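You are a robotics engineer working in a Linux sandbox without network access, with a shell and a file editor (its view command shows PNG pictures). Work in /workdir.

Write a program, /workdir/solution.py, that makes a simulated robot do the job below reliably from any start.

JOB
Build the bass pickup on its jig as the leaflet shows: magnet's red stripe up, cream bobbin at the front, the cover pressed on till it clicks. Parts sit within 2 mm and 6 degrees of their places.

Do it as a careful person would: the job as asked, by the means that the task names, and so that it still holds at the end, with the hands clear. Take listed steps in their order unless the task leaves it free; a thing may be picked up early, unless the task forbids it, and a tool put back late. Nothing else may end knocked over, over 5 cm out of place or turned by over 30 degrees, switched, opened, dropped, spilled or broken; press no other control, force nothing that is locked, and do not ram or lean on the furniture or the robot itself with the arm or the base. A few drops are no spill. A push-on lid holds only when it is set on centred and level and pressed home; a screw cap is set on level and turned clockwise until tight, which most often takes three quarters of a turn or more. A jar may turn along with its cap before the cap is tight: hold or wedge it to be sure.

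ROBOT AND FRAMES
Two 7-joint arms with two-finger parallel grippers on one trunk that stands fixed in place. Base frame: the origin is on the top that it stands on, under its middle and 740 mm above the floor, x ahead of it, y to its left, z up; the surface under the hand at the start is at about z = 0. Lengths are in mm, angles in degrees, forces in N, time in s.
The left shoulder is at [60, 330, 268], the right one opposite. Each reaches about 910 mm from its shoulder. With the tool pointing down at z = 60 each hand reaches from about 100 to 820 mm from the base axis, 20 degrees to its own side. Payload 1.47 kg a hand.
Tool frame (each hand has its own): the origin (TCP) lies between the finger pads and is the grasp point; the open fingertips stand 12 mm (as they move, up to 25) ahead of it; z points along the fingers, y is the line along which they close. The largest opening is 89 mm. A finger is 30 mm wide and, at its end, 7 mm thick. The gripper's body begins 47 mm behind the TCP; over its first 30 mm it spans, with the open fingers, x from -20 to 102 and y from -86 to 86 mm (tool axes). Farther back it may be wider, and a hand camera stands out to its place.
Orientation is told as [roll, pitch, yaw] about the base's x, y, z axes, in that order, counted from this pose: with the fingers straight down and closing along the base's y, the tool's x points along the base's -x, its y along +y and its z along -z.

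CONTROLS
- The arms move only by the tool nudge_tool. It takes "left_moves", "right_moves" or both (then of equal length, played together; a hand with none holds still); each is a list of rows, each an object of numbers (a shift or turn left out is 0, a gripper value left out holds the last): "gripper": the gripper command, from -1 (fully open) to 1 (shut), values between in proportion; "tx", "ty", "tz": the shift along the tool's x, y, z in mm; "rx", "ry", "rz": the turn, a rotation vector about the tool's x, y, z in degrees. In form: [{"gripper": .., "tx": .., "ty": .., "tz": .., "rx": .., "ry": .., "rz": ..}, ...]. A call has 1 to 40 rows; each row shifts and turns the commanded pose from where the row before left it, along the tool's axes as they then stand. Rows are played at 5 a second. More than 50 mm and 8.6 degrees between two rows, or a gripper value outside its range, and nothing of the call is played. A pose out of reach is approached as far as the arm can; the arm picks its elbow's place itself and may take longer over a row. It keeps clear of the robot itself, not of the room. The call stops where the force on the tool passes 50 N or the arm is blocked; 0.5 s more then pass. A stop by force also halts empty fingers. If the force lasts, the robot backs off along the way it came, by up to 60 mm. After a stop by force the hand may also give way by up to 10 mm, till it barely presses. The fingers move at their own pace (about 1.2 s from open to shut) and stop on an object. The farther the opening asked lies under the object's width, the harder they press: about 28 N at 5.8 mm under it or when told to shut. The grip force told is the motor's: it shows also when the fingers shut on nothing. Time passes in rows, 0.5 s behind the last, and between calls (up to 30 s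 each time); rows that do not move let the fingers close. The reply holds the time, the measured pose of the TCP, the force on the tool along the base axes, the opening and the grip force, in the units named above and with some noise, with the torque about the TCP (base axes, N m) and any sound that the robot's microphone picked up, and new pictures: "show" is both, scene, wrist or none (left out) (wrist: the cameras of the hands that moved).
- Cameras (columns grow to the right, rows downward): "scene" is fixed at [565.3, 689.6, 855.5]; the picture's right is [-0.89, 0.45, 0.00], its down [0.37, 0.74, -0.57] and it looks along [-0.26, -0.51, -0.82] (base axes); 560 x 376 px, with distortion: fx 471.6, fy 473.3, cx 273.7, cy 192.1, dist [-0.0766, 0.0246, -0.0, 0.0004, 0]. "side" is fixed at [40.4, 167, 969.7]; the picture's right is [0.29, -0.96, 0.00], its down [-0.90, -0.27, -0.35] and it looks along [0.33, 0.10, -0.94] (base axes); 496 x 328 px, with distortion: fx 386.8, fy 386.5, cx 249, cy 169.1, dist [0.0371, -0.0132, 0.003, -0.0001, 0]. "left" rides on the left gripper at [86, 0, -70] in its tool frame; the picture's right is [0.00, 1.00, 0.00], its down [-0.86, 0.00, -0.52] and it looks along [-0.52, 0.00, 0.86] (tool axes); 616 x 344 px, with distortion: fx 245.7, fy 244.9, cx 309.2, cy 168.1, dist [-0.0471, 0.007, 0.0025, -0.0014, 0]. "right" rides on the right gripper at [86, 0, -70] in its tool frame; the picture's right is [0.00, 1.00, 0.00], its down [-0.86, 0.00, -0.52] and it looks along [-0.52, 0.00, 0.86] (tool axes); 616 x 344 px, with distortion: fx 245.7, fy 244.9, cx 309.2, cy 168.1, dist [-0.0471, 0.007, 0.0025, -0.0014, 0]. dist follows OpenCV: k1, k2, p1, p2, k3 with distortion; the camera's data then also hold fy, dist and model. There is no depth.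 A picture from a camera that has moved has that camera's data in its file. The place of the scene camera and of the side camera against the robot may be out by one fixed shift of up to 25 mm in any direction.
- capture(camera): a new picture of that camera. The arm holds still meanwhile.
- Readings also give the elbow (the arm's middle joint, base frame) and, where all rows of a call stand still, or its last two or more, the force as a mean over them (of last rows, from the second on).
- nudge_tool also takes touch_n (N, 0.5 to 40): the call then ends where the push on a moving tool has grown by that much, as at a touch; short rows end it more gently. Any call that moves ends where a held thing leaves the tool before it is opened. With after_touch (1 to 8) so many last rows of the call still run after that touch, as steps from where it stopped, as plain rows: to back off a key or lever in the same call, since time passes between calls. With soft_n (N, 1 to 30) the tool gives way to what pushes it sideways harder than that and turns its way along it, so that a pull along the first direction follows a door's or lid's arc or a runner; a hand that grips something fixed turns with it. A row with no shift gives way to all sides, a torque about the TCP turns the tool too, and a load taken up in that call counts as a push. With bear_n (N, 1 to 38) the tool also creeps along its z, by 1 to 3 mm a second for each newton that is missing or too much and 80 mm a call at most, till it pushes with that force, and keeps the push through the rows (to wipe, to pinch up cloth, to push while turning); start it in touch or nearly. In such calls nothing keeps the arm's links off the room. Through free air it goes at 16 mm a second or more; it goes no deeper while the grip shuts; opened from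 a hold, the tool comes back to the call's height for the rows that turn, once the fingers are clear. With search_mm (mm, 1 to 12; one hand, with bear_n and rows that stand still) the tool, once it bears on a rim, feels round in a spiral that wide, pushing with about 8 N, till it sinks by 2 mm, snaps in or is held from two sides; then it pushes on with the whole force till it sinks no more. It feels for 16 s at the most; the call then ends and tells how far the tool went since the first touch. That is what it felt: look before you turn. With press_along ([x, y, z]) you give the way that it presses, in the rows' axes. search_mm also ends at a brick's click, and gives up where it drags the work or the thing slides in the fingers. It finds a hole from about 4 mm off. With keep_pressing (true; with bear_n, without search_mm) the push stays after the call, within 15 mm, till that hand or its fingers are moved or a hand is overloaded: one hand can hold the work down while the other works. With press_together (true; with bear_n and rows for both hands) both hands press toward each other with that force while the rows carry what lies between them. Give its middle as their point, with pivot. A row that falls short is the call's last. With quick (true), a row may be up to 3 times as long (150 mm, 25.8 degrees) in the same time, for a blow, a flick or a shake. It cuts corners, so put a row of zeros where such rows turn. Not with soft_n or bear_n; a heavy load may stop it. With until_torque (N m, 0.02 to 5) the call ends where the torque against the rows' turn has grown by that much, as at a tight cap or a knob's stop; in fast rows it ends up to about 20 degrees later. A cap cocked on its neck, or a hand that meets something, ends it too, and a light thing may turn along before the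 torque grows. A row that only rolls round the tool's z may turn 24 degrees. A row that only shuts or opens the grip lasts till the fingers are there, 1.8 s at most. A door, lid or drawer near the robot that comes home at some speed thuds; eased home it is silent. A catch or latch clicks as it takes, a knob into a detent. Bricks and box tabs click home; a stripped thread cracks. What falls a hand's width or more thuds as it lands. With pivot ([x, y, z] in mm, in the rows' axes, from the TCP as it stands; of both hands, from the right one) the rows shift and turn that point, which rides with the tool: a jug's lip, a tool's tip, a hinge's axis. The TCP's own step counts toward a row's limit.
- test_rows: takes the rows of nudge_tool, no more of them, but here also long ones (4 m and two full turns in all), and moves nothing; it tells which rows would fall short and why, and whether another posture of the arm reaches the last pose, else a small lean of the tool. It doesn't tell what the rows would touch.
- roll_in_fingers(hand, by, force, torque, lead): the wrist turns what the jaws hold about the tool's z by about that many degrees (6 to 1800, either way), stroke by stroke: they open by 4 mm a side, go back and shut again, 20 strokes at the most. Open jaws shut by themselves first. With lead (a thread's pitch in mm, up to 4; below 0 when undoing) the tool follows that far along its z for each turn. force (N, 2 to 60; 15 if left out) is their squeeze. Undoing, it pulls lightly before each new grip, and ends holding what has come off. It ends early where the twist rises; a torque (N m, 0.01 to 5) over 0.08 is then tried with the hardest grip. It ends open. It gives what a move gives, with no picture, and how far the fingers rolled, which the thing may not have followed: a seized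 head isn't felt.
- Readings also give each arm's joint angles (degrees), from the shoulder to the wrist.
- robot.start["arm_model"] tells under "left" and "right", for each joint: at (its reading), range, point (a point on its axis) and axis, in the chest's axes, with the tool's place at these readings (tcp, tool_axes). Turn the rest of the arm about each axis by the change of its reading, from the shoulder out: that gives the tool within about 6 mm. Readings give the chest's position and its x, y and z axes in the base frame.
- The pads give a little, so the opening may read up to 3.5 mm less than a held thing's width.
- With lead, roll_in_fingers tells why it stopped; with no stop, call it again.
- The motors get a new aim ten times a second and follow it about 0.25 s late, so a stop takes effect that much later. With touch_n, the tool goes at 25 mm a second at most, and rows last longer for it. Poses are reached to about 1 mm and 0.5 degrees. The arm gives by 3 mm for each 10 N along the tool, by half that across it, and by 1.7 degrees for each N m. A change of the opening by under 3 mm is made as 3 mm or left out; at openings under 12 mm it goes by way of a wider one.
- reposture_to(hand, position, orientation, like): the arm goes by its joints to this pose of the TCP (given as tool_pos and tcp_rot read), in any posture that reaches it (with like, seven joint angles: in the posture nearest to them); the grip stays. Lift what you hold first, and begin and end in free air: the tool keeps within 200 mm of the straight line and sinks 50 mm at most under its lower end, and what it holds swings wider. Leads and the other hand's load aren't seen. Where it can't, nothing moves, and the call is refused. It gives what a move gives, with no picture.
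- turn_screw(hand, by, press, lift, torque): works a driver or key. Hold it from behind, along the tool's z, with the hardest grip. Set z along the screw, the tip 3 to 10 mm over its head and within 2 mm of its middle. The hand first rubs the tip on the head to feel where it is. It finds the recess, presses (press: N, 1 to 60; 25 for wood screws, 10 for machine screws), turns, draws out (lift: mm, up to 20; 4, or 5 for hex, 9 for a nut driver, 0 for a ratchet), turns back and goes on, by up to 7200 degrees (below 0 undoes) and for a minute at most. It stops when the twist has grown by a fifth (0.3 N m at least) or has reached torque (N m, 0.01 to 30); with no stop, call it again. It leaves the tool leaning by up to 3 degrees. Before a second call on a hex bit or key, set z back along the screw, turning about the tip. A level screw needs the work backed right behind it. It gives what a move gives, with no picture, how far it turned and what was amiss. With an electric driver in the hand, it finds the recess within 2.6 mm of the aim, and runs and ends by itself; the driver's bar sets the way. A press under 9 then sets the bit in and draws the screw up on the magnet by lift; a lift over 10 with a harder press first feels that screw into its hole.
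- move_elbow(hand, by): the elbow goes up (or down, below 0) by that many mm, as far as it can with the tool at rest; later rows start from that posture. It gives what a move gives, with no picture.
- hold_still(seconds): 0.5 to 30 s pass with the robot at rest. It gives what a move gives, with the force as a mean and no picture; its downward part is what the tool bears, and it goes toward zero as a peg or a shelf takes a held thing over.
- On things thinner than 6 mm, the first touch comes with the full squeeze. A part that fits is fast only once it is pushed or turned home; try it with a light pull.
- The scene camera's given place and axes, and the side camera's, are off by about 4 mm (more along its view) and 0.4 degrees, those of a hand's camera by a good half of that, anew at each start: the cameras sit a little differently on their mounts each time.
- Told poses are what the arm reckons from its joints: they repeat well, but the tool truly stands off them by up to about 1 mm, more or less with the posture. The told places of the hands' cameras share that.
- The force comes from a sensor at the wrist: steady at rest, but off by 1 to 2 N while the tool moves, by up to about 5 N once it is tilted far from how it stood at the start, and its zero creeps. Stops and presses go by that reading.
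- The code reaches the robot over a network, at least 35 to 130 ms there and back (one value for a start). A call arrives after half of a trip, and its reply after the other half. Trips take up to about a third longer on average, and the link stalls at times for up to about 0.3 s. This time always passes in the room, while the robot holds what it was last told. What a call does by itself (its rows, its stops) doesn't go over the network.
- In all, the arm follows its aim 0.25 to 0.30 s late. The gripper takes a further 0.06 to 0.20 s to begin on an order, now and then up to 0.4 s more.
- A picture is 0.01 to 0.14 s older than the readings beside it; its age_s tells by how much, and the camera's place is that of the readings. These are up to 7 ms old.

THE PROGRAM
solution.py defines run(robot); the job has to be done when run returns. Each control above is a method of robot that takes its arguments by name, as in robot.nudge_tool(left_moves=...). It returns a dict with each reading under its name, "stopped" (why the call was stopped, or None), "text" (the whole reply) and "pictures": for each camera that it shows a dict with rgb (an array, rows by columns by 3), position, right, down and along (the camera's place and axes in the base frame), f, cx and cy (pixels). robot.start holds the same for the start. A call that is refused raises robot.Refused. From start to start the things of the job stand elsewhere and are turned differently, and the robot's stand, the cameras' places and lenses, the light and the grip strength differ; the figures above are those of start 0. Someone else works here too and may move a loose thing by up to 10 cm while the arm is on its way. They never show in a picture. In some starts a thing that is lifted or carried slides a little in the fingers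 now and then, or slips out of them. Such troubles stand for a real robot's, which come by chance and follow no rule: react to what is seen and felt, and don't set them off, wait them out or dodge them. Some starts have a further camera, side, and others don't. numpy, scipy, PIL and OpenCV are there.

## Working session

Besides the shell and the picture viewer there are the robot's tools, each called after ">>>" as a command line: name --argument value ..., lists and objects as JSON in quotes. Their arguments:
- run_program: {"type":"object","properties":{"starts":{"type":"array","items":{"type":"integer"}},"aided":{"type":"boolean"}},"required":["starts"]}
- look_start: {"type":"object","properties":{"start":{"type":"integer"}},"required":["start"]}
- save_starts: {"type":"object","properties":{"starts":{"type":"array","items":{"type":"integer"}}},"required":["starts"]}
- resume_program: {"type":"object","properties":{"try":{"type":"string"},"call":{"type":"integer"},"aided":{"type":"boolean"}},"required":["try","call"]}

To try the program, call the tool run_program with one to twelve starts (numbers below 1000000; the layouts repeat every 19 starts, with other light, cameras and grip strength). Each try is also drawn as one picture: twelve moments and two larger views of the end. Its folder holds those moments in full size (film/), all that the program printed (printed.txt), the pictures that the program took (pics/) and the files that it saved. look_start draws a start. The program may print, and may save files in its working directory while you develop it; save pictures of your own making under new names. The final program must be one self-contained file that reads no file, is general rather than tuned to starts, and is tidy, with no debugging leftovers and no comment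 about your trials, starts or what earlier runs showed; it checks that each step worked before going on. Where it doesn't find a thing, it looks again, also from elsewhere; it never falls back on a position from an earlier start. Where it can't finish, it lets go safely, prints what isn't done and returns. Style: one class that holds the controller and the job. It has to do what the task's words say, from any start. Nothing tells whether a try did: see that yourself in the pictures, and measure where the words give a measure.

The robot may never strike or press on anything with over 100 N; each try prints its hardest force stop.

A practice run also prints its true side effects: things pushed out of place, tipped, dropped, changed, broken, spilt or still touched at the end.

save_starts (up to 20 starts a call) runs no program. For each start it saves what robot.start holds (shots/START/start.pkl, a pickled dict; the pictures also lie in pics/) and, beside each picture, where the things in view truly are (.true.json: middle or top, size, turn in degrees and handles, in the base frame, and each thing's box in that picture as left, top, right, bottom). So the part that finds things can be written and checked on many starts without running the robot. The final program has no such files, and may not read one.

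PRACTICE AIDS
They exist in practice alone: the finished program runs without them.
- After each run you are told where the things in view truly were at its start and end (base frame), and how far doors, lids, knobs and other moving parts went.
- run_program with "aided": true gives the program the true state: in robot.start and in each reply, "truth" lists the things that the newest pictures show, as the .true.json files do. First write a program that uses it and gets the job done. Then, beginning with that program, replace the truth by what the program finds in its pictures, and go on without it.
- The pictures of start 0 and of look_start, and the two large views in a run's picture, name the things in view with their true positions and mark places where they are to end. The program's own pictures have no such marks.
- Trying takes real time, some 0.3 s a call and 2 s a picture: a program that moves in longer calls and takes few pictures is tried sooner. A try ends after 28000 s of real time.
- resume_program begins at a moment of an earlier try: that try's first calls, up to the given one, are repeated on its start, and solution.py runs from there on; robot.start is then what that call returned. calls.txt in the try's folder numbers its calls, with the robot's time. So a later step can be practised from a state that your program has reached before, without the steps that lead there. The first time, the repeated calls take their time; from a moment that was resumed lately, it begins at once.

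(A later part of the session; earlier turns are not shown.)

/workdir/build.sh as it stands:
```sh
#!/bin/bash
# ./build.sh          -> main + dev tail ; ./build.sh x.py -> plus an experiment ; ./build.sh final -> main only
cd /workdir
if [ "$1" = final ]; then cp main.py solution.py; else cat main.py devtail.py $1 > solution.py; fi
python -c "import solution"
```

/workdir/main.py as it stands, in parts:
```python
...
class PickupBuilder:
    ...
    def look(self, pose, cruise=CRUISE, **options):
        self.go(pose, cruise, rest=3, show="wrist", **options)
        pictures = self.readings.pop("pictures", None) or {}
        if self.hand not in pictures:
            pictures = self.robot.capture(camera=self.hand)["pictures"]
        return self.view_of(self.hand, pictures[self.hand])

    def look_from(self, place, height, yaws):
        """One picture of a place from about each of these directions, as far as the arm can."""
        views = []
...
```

```bash
cd /workdir && sed -n 1000,1485p main.py
```

```text
            if part.kind.upright is not POLE and part.score > part.kind.likely:
                free &= slab(*carry(inv(part.pose), places).T[:2], *part.kind.size[:2]) > margin
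        return free

    def note_wood(self, views, centre, radius):
        """Map the wooden rests and the rack, which the fingers have to stay clear of."""
        self.wood = self.wood[norm(self.wood[:, :2] - centre, axis=1) > radius]
        for height in (6, 11):
            maps, points = self.mosaic(views, centre, radius, height, 1.5, [WOOD])
            wood = points[cv2.erode(maps[WOOD], np.ones((2, 2))) > 0.55] + [0, 0, 1]
            self.wood = np.r_[self.wood, wood[self.unclaimed(wood, 2) & (norm(wood[:, :2] - centre, axis=1) <= radius)]]

    def note_bare_mat(self, views, centre, radius):
        maps, points = self.mosaic(views, centre, radius, 0, 15, [MAT])
        bare = points[cv2.erode(maps[MAT], np.ones((5, 5))) > 0.6][:, :2]
        self.bare = np.r_[self.bare[norm(self.bare - centre, axis=1) > radius],
                          bare[norm(bare - centre, axis=1) <= radius]]

    def note_things(self, views, centre, radius):
        """Replace what is known within a circle by what these pictures show."""
        self.things = [thing for thing in self.things if norm(thing.pose[:2, 3] - centre) > radius]
        for kind in [*PARTS, *self.fallen]:
            if kind.upright.name not in self.built:
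                found = self.search(kind, views, centre, radius, lambda places: self.on_the_table(places, 10))
                if norm(centre - self.jig[:2, 3]) < radius:
                    found += self.search(kind, views, self.jig[:2, 3], 70, floor=self.deck())
                best = max([thing.score for thing in found], default=0)
                self.things += [thing for thing in found if thing.score > max(0.12, 0.8 * best)]
        self.note_wood(views, centre, radius)
        self.note_bare_mat(views, centre, radius)
        poles = [pole for kind in POLES for pole in self.search(kind, views, centre, radius, self.unclaimed)]
        for pole in sorted(poles, key=lambda pole: -pole.score):
            rivals = [thing for thing in self.things if thing.kind in POLES and thing.kind is not pole.kind]
            alone = all(norm(rival.pose[:2, 3] - pole.pose[:2, 3]) > 20 for rival in rivals)
            if pole.score > (0.25 if alone else 0.58):
                self.things.append(pole)

    def survey(self, place, height=150, radius=210):
        reach = place - SHOULDER[self.hand]
        centre = self.in_the_open(SHOULDER[self.hand] + min(norm(reach), 600) * unit(reach))
        views = self.look_round(centre, height)
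        if views:
            self.note_things(views, centre, radius + norm(centre - place) / 2)

    def letdowns_at(self, pose):
        return sum(norm(place - pose[:2, 3]) < 10 for place in self.letdowns)

    def poles_on_jig(self, views):
        """Matches for poles on each level of the jig, and for poles that are in or over a hole."""
        def on_level(outer, inner):
            def allowed(places):
                x, y, _ = carry(inv(self.jig), places).T
                return (slab(x, y, *outer) < 0) & (slab(x, y, *inner) > 0)
            return allowed

        def at_holes(places):
            return cKDTree(self.hole_places()).query(places[:, :2])[0] < 2.5

        searches = [(kind, on_level(*bounds), floor) for floor, *bounds in JIG_LEVELS for kind in POLES]
        searches += [(POLE, at_holes, PLATE_TOP + height) for height in (0, 9, POLE_LENGTH)]
        return [pole for kind, allowed, floor in searches
                for pole in self.search(kind, views, self.jig[:2, 3], 85, allowed, floor)]

    def find_stray_pole(self):
        """A pole that has fallen onto the jig, if there is one; those that seem to be in a hole are noted."""
        if self.before_poles[0].camera != self.hand:
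            self.change_hands()
        self.untwist_arm()
        views = [self.look(before.tool, opening=FULL_OPENING) for before in self.before_poles]
        self.seem_filled = set()
        for _ in POLE_HOLES:
            found = [pole for pole in self.poles_on_jig(list(map(self.mark_changes, views, self.before_poles)))
                     if pole.score >= 0.45 and self.letdowns_at(pole.pose) < 3]
            if not found:
                break
            pole = max(found, key=lambda pole: pole.score)
            distances = norm(self.hole_places() - pole.pose[:2, 3], axis=1)
            if distances.min() > 2.5 or pole.pose[2, 3] > PLATE_TOP + 1:
                closer = self.search(self.finer(pole.kind), views, pole.pose[:2, 3], 3, floor=pole.pose[2, 3])
                pole.pose = closer[0].pose if closer else pole.pose
                return pole
            self.seem_filled.add(int(distances.argmin()))
        return None

    def find(self, *kinds):
        """The most promising loose thing of these kinds, surveying further afield as needed."""
        if self.look_again_at is not None:
            place, self.look_again_at = self.look_again_at, None
            self.survey(place)
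        ring = [carry(self.jig, (*(230 * heading(angle)), 0))[:2] for angle in range(0, 360, 60)]
        places = [self.jig[:2, 3]] + ring
        while True:
            merits = [(thing.score / thing.kind.likely * 0.8 ** self.letdowns_at(thing.pose), thing)
                      for thing in self.things if thing.kind in kinds]
            merit, thing = max(merits, key=lambda pair: pair[0] + 2 * (pair[1].kind is POLE and pair[0] > 1.2),
                               default=(0, None))
            if thing and (merit > 1 or not places):
                return thing
            if not places:
                raise RuntimeError(f"no {kinds[0].name} was found")
            self.survey(places.pop(0))

    # Handling things

    def locate(self, kind, views, near):
        """A part of this kind near a pose, flat on the table or leaning on something, with the fit's quality."""
        found = self.search(kind, views, near[:2, 3], 40, floor=near[2, 3])
        if not found:
            return SimpleNamespace(score=0, quality=0)
        part, guess = found[0], found[0].pose
        part.pose, part.quality = self.fit(kind.outline, guess, views, LYING_FLAT)
        to_beat = part.quality + 0.05
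        for _ in range(3):
            rough = self.align(kind, raised(guess, 5), views, (5, 5, 8, 9, 9, 4))
            pose, quality = self.fit(kind.outline, rough, views, ANY_POSE)
            if quality > to_beat and carry(pose, top_face(*kind.size[:2], 0, 200))[:, 2].min() > -2.5:
                part.pose, part.quality, to_beat = pose, quality, quality
            if part.quality > 0.75:
                break
        return part

    def measure(self, thing, grasp):
        """Look at a part from two sides, or from all if it may have fallen over, and fit its pose."""
        upright, place, yaw = thing.kind.upright, thing.pose[:2, 3], yaw_of(grasp.pose @ DOWN)
        if self.fallen:
            views = self.look_round(place, 85)
        else:
            views = self.look_from(place, 85, [yaw + (90 if self.winding(grasp.pose) < -180 else -90)])
        views.append(self.look(raised(grasp.pose, 55), opening=FULL_OPENING))
        best = max((self.locate(kind, views, thing.pose) for kind in (upright, *self.fallen)),
                   key=lambda part: part.score * part.quality)
        roughly = self.letdowns_at(thing.pose) or best.kind is not upright
        if best.score < best.kind.likely - 0.14 or best.quality < (min(0.5, 1.1 - best.score) if roughly else 0.62):
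            raise RuntimeError(f"the {upright.name} could not be measured")
        thing.kind, thing.pose = best.kind, best.pose
        self.things = [other for other in self.things if other.kind.upright is not upright] + [thing]
        self.note_wood(views, thing.pose[:2, 3], 60)

    def measure_pole(self, pole, grasp):
        views = [self.look(raised(grasp.pose, 45), opening=32)]
        found = self.search(POLE, views, pole.pose[:2, 3], 5)
        if not found or found[0].score < 0.25:
            raise RuntimeError("no pole stands there")
        pole.pose = self.fit(POLE.outline, found[0].pose, views, (2, 2) + (0.01,) * 4, reaches=(2.5, 2, 1.5))[0]
        grasp.pose = pole.pose @ grasp.local

    def measure_lying_pole(self, pole):
        views = self.look_round(pole.pose[:2, 3], 80)
        found = self.search(self.finer(LYING_POLE), views, pole.pose[:2, 3], 10) if views else []
        if not found or found[0].score < 0.25:
            raise RuntimeError("no pole lies there")
        pole.pose = found[0].pose
        self.note_wood(views, pole.pose[:2, 3], 60)

    def take(self, thing, grasp):
        self.go(thing.pose @ raised(grasp.local, 42), opening=grasp.opening)
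        self.move(thing.pose @ raised(grasp.local, thing.kind.size[2] + 8), 5)
        self.settle()
        if self.lower(grasp.pose, 5) > 3:
            raise RuntimeError(f"the fingers met something beside the {thing.kind.name}")
        self.grip(0)
        if abs(self.opening() - grasp.width) > 2.5:
            self.grip(grasp.opening)
            raise RuntimeError(f"the {thing.kind.name} is not between the fingers")
        local = inv(self.tool()) @ thing.pose
        local[1, 3] = inv(grasp.local)[1, 3]
        self.held = SimpleNamespace(kind=thing.kind, pose=local, width=self.opening(), opening=grasp.opening)
        self.target, self.things = None, [other for other in self.things if other is not thing]
        self.rise(45)

    def release(self, draw_back=False):
        held, self.held = self.held, None
        self.grip(held.opening)
        if draw_back:
            self.move(self.aim[self.hand] @ frame((0, 0, -20)), 8)
        self.rise(45, stride=50)

    def free_spots(self):
        """Places on the mat within easy reach, the roomiest and nearest first."""
        spots = np.array([spot for spot in self.bare if 330 < norm(spot - SHOULDER[self.hand]) < 560
                          and norm(spot - self.jig[:2, 3]) < 330 and not self.way_out(spot)])
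        if not len(spots):
            return spots
        taken = np.vstack([self.obstacles(spot)[::3, :2] for spot in spots[::25]] + self.letdowns)
        room = np.minimum(cKDTree(taken).query(spots)[0], 100)
        return spots[np.argsort(norm(spots - self.tool()[:2, 3], axis=1) / 10 - room)]

    def put_down(self):
        """Set what the hand holds on a free spot of the mat, turned so that it is easy to take again."""
        kind = self.held.kind
        for spot in self.free_spots()[:24:2]:
            options, obstacles = [], self.obstacles(spot)
            for turn in range(0, 360, 30):
                thing = SimpleNamespace(kind=kind, score=1.0, pose=frame((*spot, 0), turn))
                later = min(self.crowding(grasp.pose, grasp.opening, obstacles)
                            + abs(self.wrist_radius(grasp.pose) - 400) / 50
                            for grasp in self.raising_grasps(thing)) if kind.by_end else 0
                options.append(SimpleNamespace(pose=thing.pose @ inv(self.held.pose), thing=thing,
                                               opening=self.held.opening, cost=later))
            choice = self.choose(options, worst=12)
            if choice:
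                self.target = choice.thing
                self.go(raised(choice.pose, 45), max(choice.pose[2, 3] + 55, CRUISE + 15))
                self.move(raised(choice.pose, 14), 8)
                self.move(raised(choice.pose, -6), 2, touch_n=3)
                self.release(draw_back=kind is not POLE and tilt_of(choice.pose) > 30)
                self.things.append(choice.thing)
                return
        raise RuntimeError(f"there is no room to put the {kind.name} down")

    def let_go(self):
        """Lower whatever is still held straight down until it bears, and open there."""
        self.settle()
        self.look_again_at = self.tool()[:2, 3]
        if self.held:
            self.lower(raised(self.tool(), -self.tool()[2, 3]), 6)
            self.release()

    def raising_grasps(self, thing):
        """Leaning grips with a corner of the fingers near either end of a lying thing."""
        (length, width, _), (cos, sin) = thing.kind.size, heading(-RAISING_LEAN)
        local = hand_pose((0.32 * length - 15 * cos, 0, 15 * sin - 0.3), 0, RAISING_LEAN, width)
        return [self.grasp_option(thing, frame(yaw=yaw) @ local, width) for yaw in (0, 180)]

    def turn_over(self, thing):
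        """Right a thing that lies the wrong way up or, if there is no room for that, move it to an open place."""
        kind, grasp, righted = thing.kind, self.plan_grasp(thing), thing.kind.righted
        if kind.by_end:
            around = carry(inv(thing.pose), self.obstacles(thing.pose[:2, 3], thing))
            free = np.min(slab(*around.T[:2], *kind.size[:2]), initial=np.inf) > 5 and tilt_of(thing.pose) < 10
            worth_trying = free and self.letdowns_at(thing.pose) % 2 == 0
            raising = worth_trying and self.choose(self.raising_grasps(thing), thing, worst=6)
            grasp, righted = (raising, frame(yaw=yaw_of(raising.local @ DOWN)) @ righted) if raising else (grasp, None)
        self.take(thing, grasp)
        if righted is not None:
            self.held.kind, self.held.pose = kind.upright, self.held.pose @ righted
        self.put_down()
        if righted is not None and kind is not LYING_POLE:
            self.look_again_at = self.things.pop().pose[:2, 3]

    def pick_up(self, kind):
        """Take a part in a grip that suits the jig, first righting it or moving it to an open place if need be."""
        for _ in range(5):
            self.target = part = self.find(kind, *self.fallen)
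            self.measure(part, self.plan_grasp(part))
            if part.kind is not kind:
                self.turn_over(part)
                continue
            grasp = self.plan_grasp(part)
            self.take(part, grasp)
            if grasp.direct:
                return
            self.put_down()
        raise RuntimeError(f"the {kind.name} could not be taken the right way")

    def pick_up_pole(self):
        """Take a standing pole, first standing a lying one on its end if there is no other."""
        for _ in range(5):
            self.target = pole = self.find(*POLES)
            grasp = self.plan_grasp(pole)
            if pole.kind is POLE:
                self.measure_pole(pole, grasp)
                self.take(pole, grasp)
                return
            self.measure_lying_pole(pole)
            self.turn_over(pole)
        raise RuntimeError("the pole could not be stood up")

    def move_cover_from(self, place):
        """Put the cover elsewhere if it stands right beside this place."""
        cover = next((thing for thing in self.things if thing.kind is COVER), None)
        if cover and 0 < slab(*carry(inv(cover.pose), (*place, 0))[:2], *COVER.size[:2]) < 15:
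            self.pick_up(COVER)
            self.put_down()

    def clear_jig(self):
        """Move poles that have fallen onto the jig to the table."""
        for _ in range(4):
            self.target = pole = self.find_stray_pole()
            if pole is None:
                return
            self.take(pole, self.plan_grasp(pole))
            self.put_down()
        raise RuntimeError("there are still poles lying on the jig")

    # Building

    def seat_of(self, kind):
        if kind is PLATE:
            return self.jig @ frame(kind.seat)
        return self.jig @ raised(self.built[PLATE.name], -PLATE.seat[2]) @ frame(kind.seat)

    def seat_in(self, hole):
        bobbin, x = POLE_HOLES[hole]
        return self.jig @ self.built[bobbin.name] @ frame((x, 0, PLATE_TOP - bobbin.seat[2]))

    def hole_places(self):
        return np.array([self.seat_in(hole)[:2, 3] for hole in range(len(POLE_HOLES))])

    def check_hold(self, view):
        """Measure the part in the fingers; one picture judges distance poorly, so only a clear slide counts."""
        kind, guess = self.held.kind, view.tool @ self.held.pose
        spread = np.array((0.5, 4, 4, 6, 0.4, 0.4) if kind is PLATE else (4, 0.5, 4, 0.3, 6, 0.4))
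        pose, quality = self.fit(kind.outline, guess, [view], spread)
        for _ in range(3):
            if quality < 0.75:
                again = self.fit(kind.outline, self.align(kind, guess, [view], spread * 1.3), [view], spread)
                pose, quality = max((pose, quality), again, key=lambda result: result[1])
        if quality < 0.5:
            raise RuntimeError(f"the {kind.name} could not be measured in the fingers")
        shift, sight = pose[:3, 3] - guess[:3, 3], unit(guess[:3, 3] - self.camera(view)[:3, 3])
        if norm(np.cross(shift, sight)) > 1.3 or abs(shift @ sight) > 5 or norm(to_step(inv(guess) @ pose)[3:]) > 3:
            self.held.pose = inv(view.tool) @ pose

    def insert(self, seat):
        """Carry the held part over its seat and lower it in, with up to three goes."""
        kind = self.held.kind
        if kind is POLE:
            seat = seat @ frame(yaw=-yaw_of(inv(self.held.pose) @ DOWN))
        choice = self.choose([SimpleNamespace(pose=raised(seat @ frame(yaw=turn) @ inv(self.held.pose), 12), turn=turn,
                                              opening=self.held.opening, cost=4.0 * (turn % 180 != 0))
                              for turn in range(0, 360, 30 if kind is POLE else 180)])
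        if choice is None:
            raise RuntimeError(f"the {kind.name} cannot be brought to the jig in this grip")
        seat = seat @ frame(yaw=choice.turn)
        clear = (50 if self.deck() > 30 else 41) - seat[2, 3]
        for attempt in range(3):
            above = raised(seat @ inv(self.held.pose), clear + 8)
            if kind is POLE:
                self.go(above, above[2, 3])
            else:
                self.check_hold(self.look(above, above[2, 3]))
            aside = 0.8 * heading(self.random.uniform(0, 360)) * (attempt > 0)
            goal = frame((*aside, 0)) @ seat @ inv(self.held.pose)
            self.move(raised(goal, clear), 3)
            self.settle()
            if self.feel_way_in(goal):
                return
            self.rise(above[2, 3] - self.tool()[2, 3] + 10, stride=50)
        raise RuntimeError(f"the {kind.name} did not go in")

    def feel_way_in(self, goal):
        """Lower the held part, feeling round wherever it bears too early; whether it has entered."""
        kind = self.held.kind
        gap = self.lower(raised(goal, kind.let_go)) + kind.let_go
        for turn in range(3):
            if gap <= kind.entered + (turn > 0):
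                break
            self.play([{}, {}, {}], bear_n=8, search_mm=5, press_along=np.round(-self.tool()[2, :3], 3).tolist())
            self.settle()
            before, gap = gap, self.tool()[2, 3] - goal[2, 3]
            if before - gap < 3:
                break
        return gap <= kind.entered + 1

    def press_home(self):
        """Push the cover down, still in the grip, until it clicks."""
        for _ in range(9):
            if self.clicked or abs(self.readings[self.hand + "_ft_force"][2]) > 40:
                break
            self.move(raised(self.aim[self.hand], -2), 1, rest=2)
        if not self.clicked:
            raise RuntimeError("the cover did not click")
        self.move(raised(self.tool(), 0.3), 2)

    def is_seated(self, kind):
        """Measure whether a part sits in its place on the jig, and note how it lies there."""
        seat = self.seat_of(kind)
        views = self.look_round(seat[:2, 3], 100)
        found = self.search(kind, views, seat[:2, 3], 6, floor=seat[2, 3]) if views else []
        if not found or found[0].score <= 0.25:
            return False
        pose, quality = self.fit(kind.outline, seat, views, (3, 3, 3, 2, 3, 3), self.screens(), (4, 3, 2, 1.5, 1.5))
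        if quality < 0.5:
            return False
        self.things = [thing for thing in self.things if thing.kind.upright is not kind]
        off = to_step(inv(seat) @ pose)
        if norm(off[:2]) > 1.8 or off[2] > 1.6 or abs(off[3]) > 4 or abs(off[4]) > 1.5 or abs(off[5]) > 3:
            self.things.append(SimpleNamespace(kind=kind, score=1.0, pose=pose))
            return False
        pose = inv(self.jig) @ pose
        self.built[kind.name] = frame((*pose[:2, 3], kind.seat[2]), yaw_of(pose))
        self.before_poles, self.fallen = views, []
        return True

    def is_filled(self, hole):
        """Feel with the shut fingers, turned across the row, whether a pole's top stands over this hole."""
        top, outward = raised(self.seat_in(hole), POLE_LENGTH), np.sign(POLE_HOLES[hole][0].seat[1])
        outward *= np.sign(top[:3, 1] @ self.jig[:3, 1])
        hands = [hand_pose((0, 5 * outward, 0), turn) for turn in (90, 270)]
        probe = self.choose([SimpleNamespace(pose=top @ frame(pitch=pitch, roll=roll) @ hand, opening=0,
                                             cost=abs(pitch + roll) / 4)
                             for hand in hands for pitch, roll in ((0, 0), (7, 0), (-7, 0), (0, 7), (0, -7))])
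        if probe is None:
            raise RuntimeError("the hole cannot be felt")
        self.go(raised(probe.pose, 18), probe.pose[2, 3] + 45, opening=0)
        self.grip(0)
        self.settle()
        gap = self.lower(raised(probe.pose, -3)) - 3
        self.rise(40)
        if gap > 2.5:
            raise RuntimeError("something stands too high over the hole")
        return gap > -1.6

    def fit_part(self, kind, again):
        self.fallen = [lie for lie in FALLEN if again and lie.upright is kind]
        if again and (kind is not COVER or self.clicked) and self.is_seated(kind):
            return
        if self.clicked:
            raise RuntimeError("the cover clicked but is not seen to sit right")
        self.pick_up(kind)
        self.insert(self.seat_of(kind))
        if kind is COVER:
            self.press_home()
        self.release()
        if not self.is_seated(kind):
            raise RuntimeError(f"the {kind.name} does not sit right")

    def fit_pole(self, hole, again):
        if again:
            self.clear_jig()
        if not ((again or hole in self.seem_filled) and self.is_filled(hole)):
            if again and self.letdowns:
                self.move_cover_from(self.letdowns[-1])
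            self.pick_up_pole()
            self.insert(self.seat_in(hole))
            self.release()
            self.look_again_at = self.jig[:2, 3]
            if not self.is_filled(hole):
                raise RuntimeError("the pole does not stand in its hole")
            self.look_again_at = None
        self.filled.add(hole)

    def recover(self):
        """Get the hand free and clear after a setback."""
        if self.target is not None and self.look_again_at is None:
            self.look_again_at = self.target.pose[:2, 3]
            self.letdowns.append(self.look_again_at)
            self.things = [thing for thing in self.things if thing is not self.target]
        self.target = None
        self.settle()
        self.rise(max(CRUISE - self.tool()[2, 3], 0), stride=30)
        if self.held:
            try:
                self.put_down()
            except RuntimeError as trouble:
                print(f"Setback: {trouble}")
                self.let_go()
            self.target = None

    def persist(self, step, subject):
        for attempt in range(ATTEMPTS):
            try:
                if attempt:
                    self.recover()
                step(subject, attempt > 0)
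                return
            except RuntimeError as trouble:
                print(f"Setback: {trouble}")
        raise RuntimeError("too many setbacks")

    def build(self):
        self.find_jig()
        for kind in PARTS[:-1]:
            self.persist(self.fit_part, kind)
        self.survey(self.jig[:2, 3], 200, 280)
        for hole in range(len(POLE_HOLES)):
            self.persist(self.fit_pole, hole)
        self.persist(self.fit_part, COVER)

    def run(self):
        try:
            self.build()
            print("The pickup is built and the cover has clicked.")
        except RuntimeError as trouble:
            missing = [kind.name for kind in PARTS if kind.name not in self.built]
            print(f"Stopped: {trouble}. Not fitted: {', '.join(missing)}; poles in: {len(self.filled)} of 8.")
        try:
            self.recover()
            self.rise(max(CLEAR_HEIGHT - self.tool()[2, 3], 0), stride=45)
        except RuntimeError as trouble:
            print(f"While clearing the hand: {trouble}")


def run(robot):
    PickupBuilder(robot).run()
```

```bash
cd /workdir && cp main.py main_025.py && python - <<'E'
s=open('main.py').read()
old='''        if self.hand not in pictures:
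            pictures = self.robot.capture(camera=self.hand)["pictures"]
        return'''
new='''        if self.hand not in pictures:
            try:
                pictures = self.robot.capture(camera=self.hand)["pictures"]
            except self.robot.Refused as refusal:
                raise RuntimeError(f"a picture was refused: {refusal}") from refusal
        return'''
assert s.count(old)==1
open('main.py','w').write(s.replace(old,new))
E
./build.sh final && cmp main.py solution.py && md5sum solution.py && grep -n "open(\|truth\|pickle\|import " solution.py; python -m pyflakes solution.py 2>/dev/null
```

```text
9ac02077ce59f56c4a4d9bb025202538  solution.py
8:from itertools import product
9:from types import SimpleNamespace
11:import cv2
12:import numpy as np
13:from numpy.linalg import inv, norm
14:from scipy.spatial import cKDTree
15:from scipy.spatial.transform import Rotation
477:    def in_the_open(self, place):
496:            legs.append(leg + [moved_to(leg[-1], self.in_the_open(end[:2, 3]))])
1042:        centre = self.in_the_open(SHOULDER[self.hand] + min(norm(reach), 600) * unit(reach))
```

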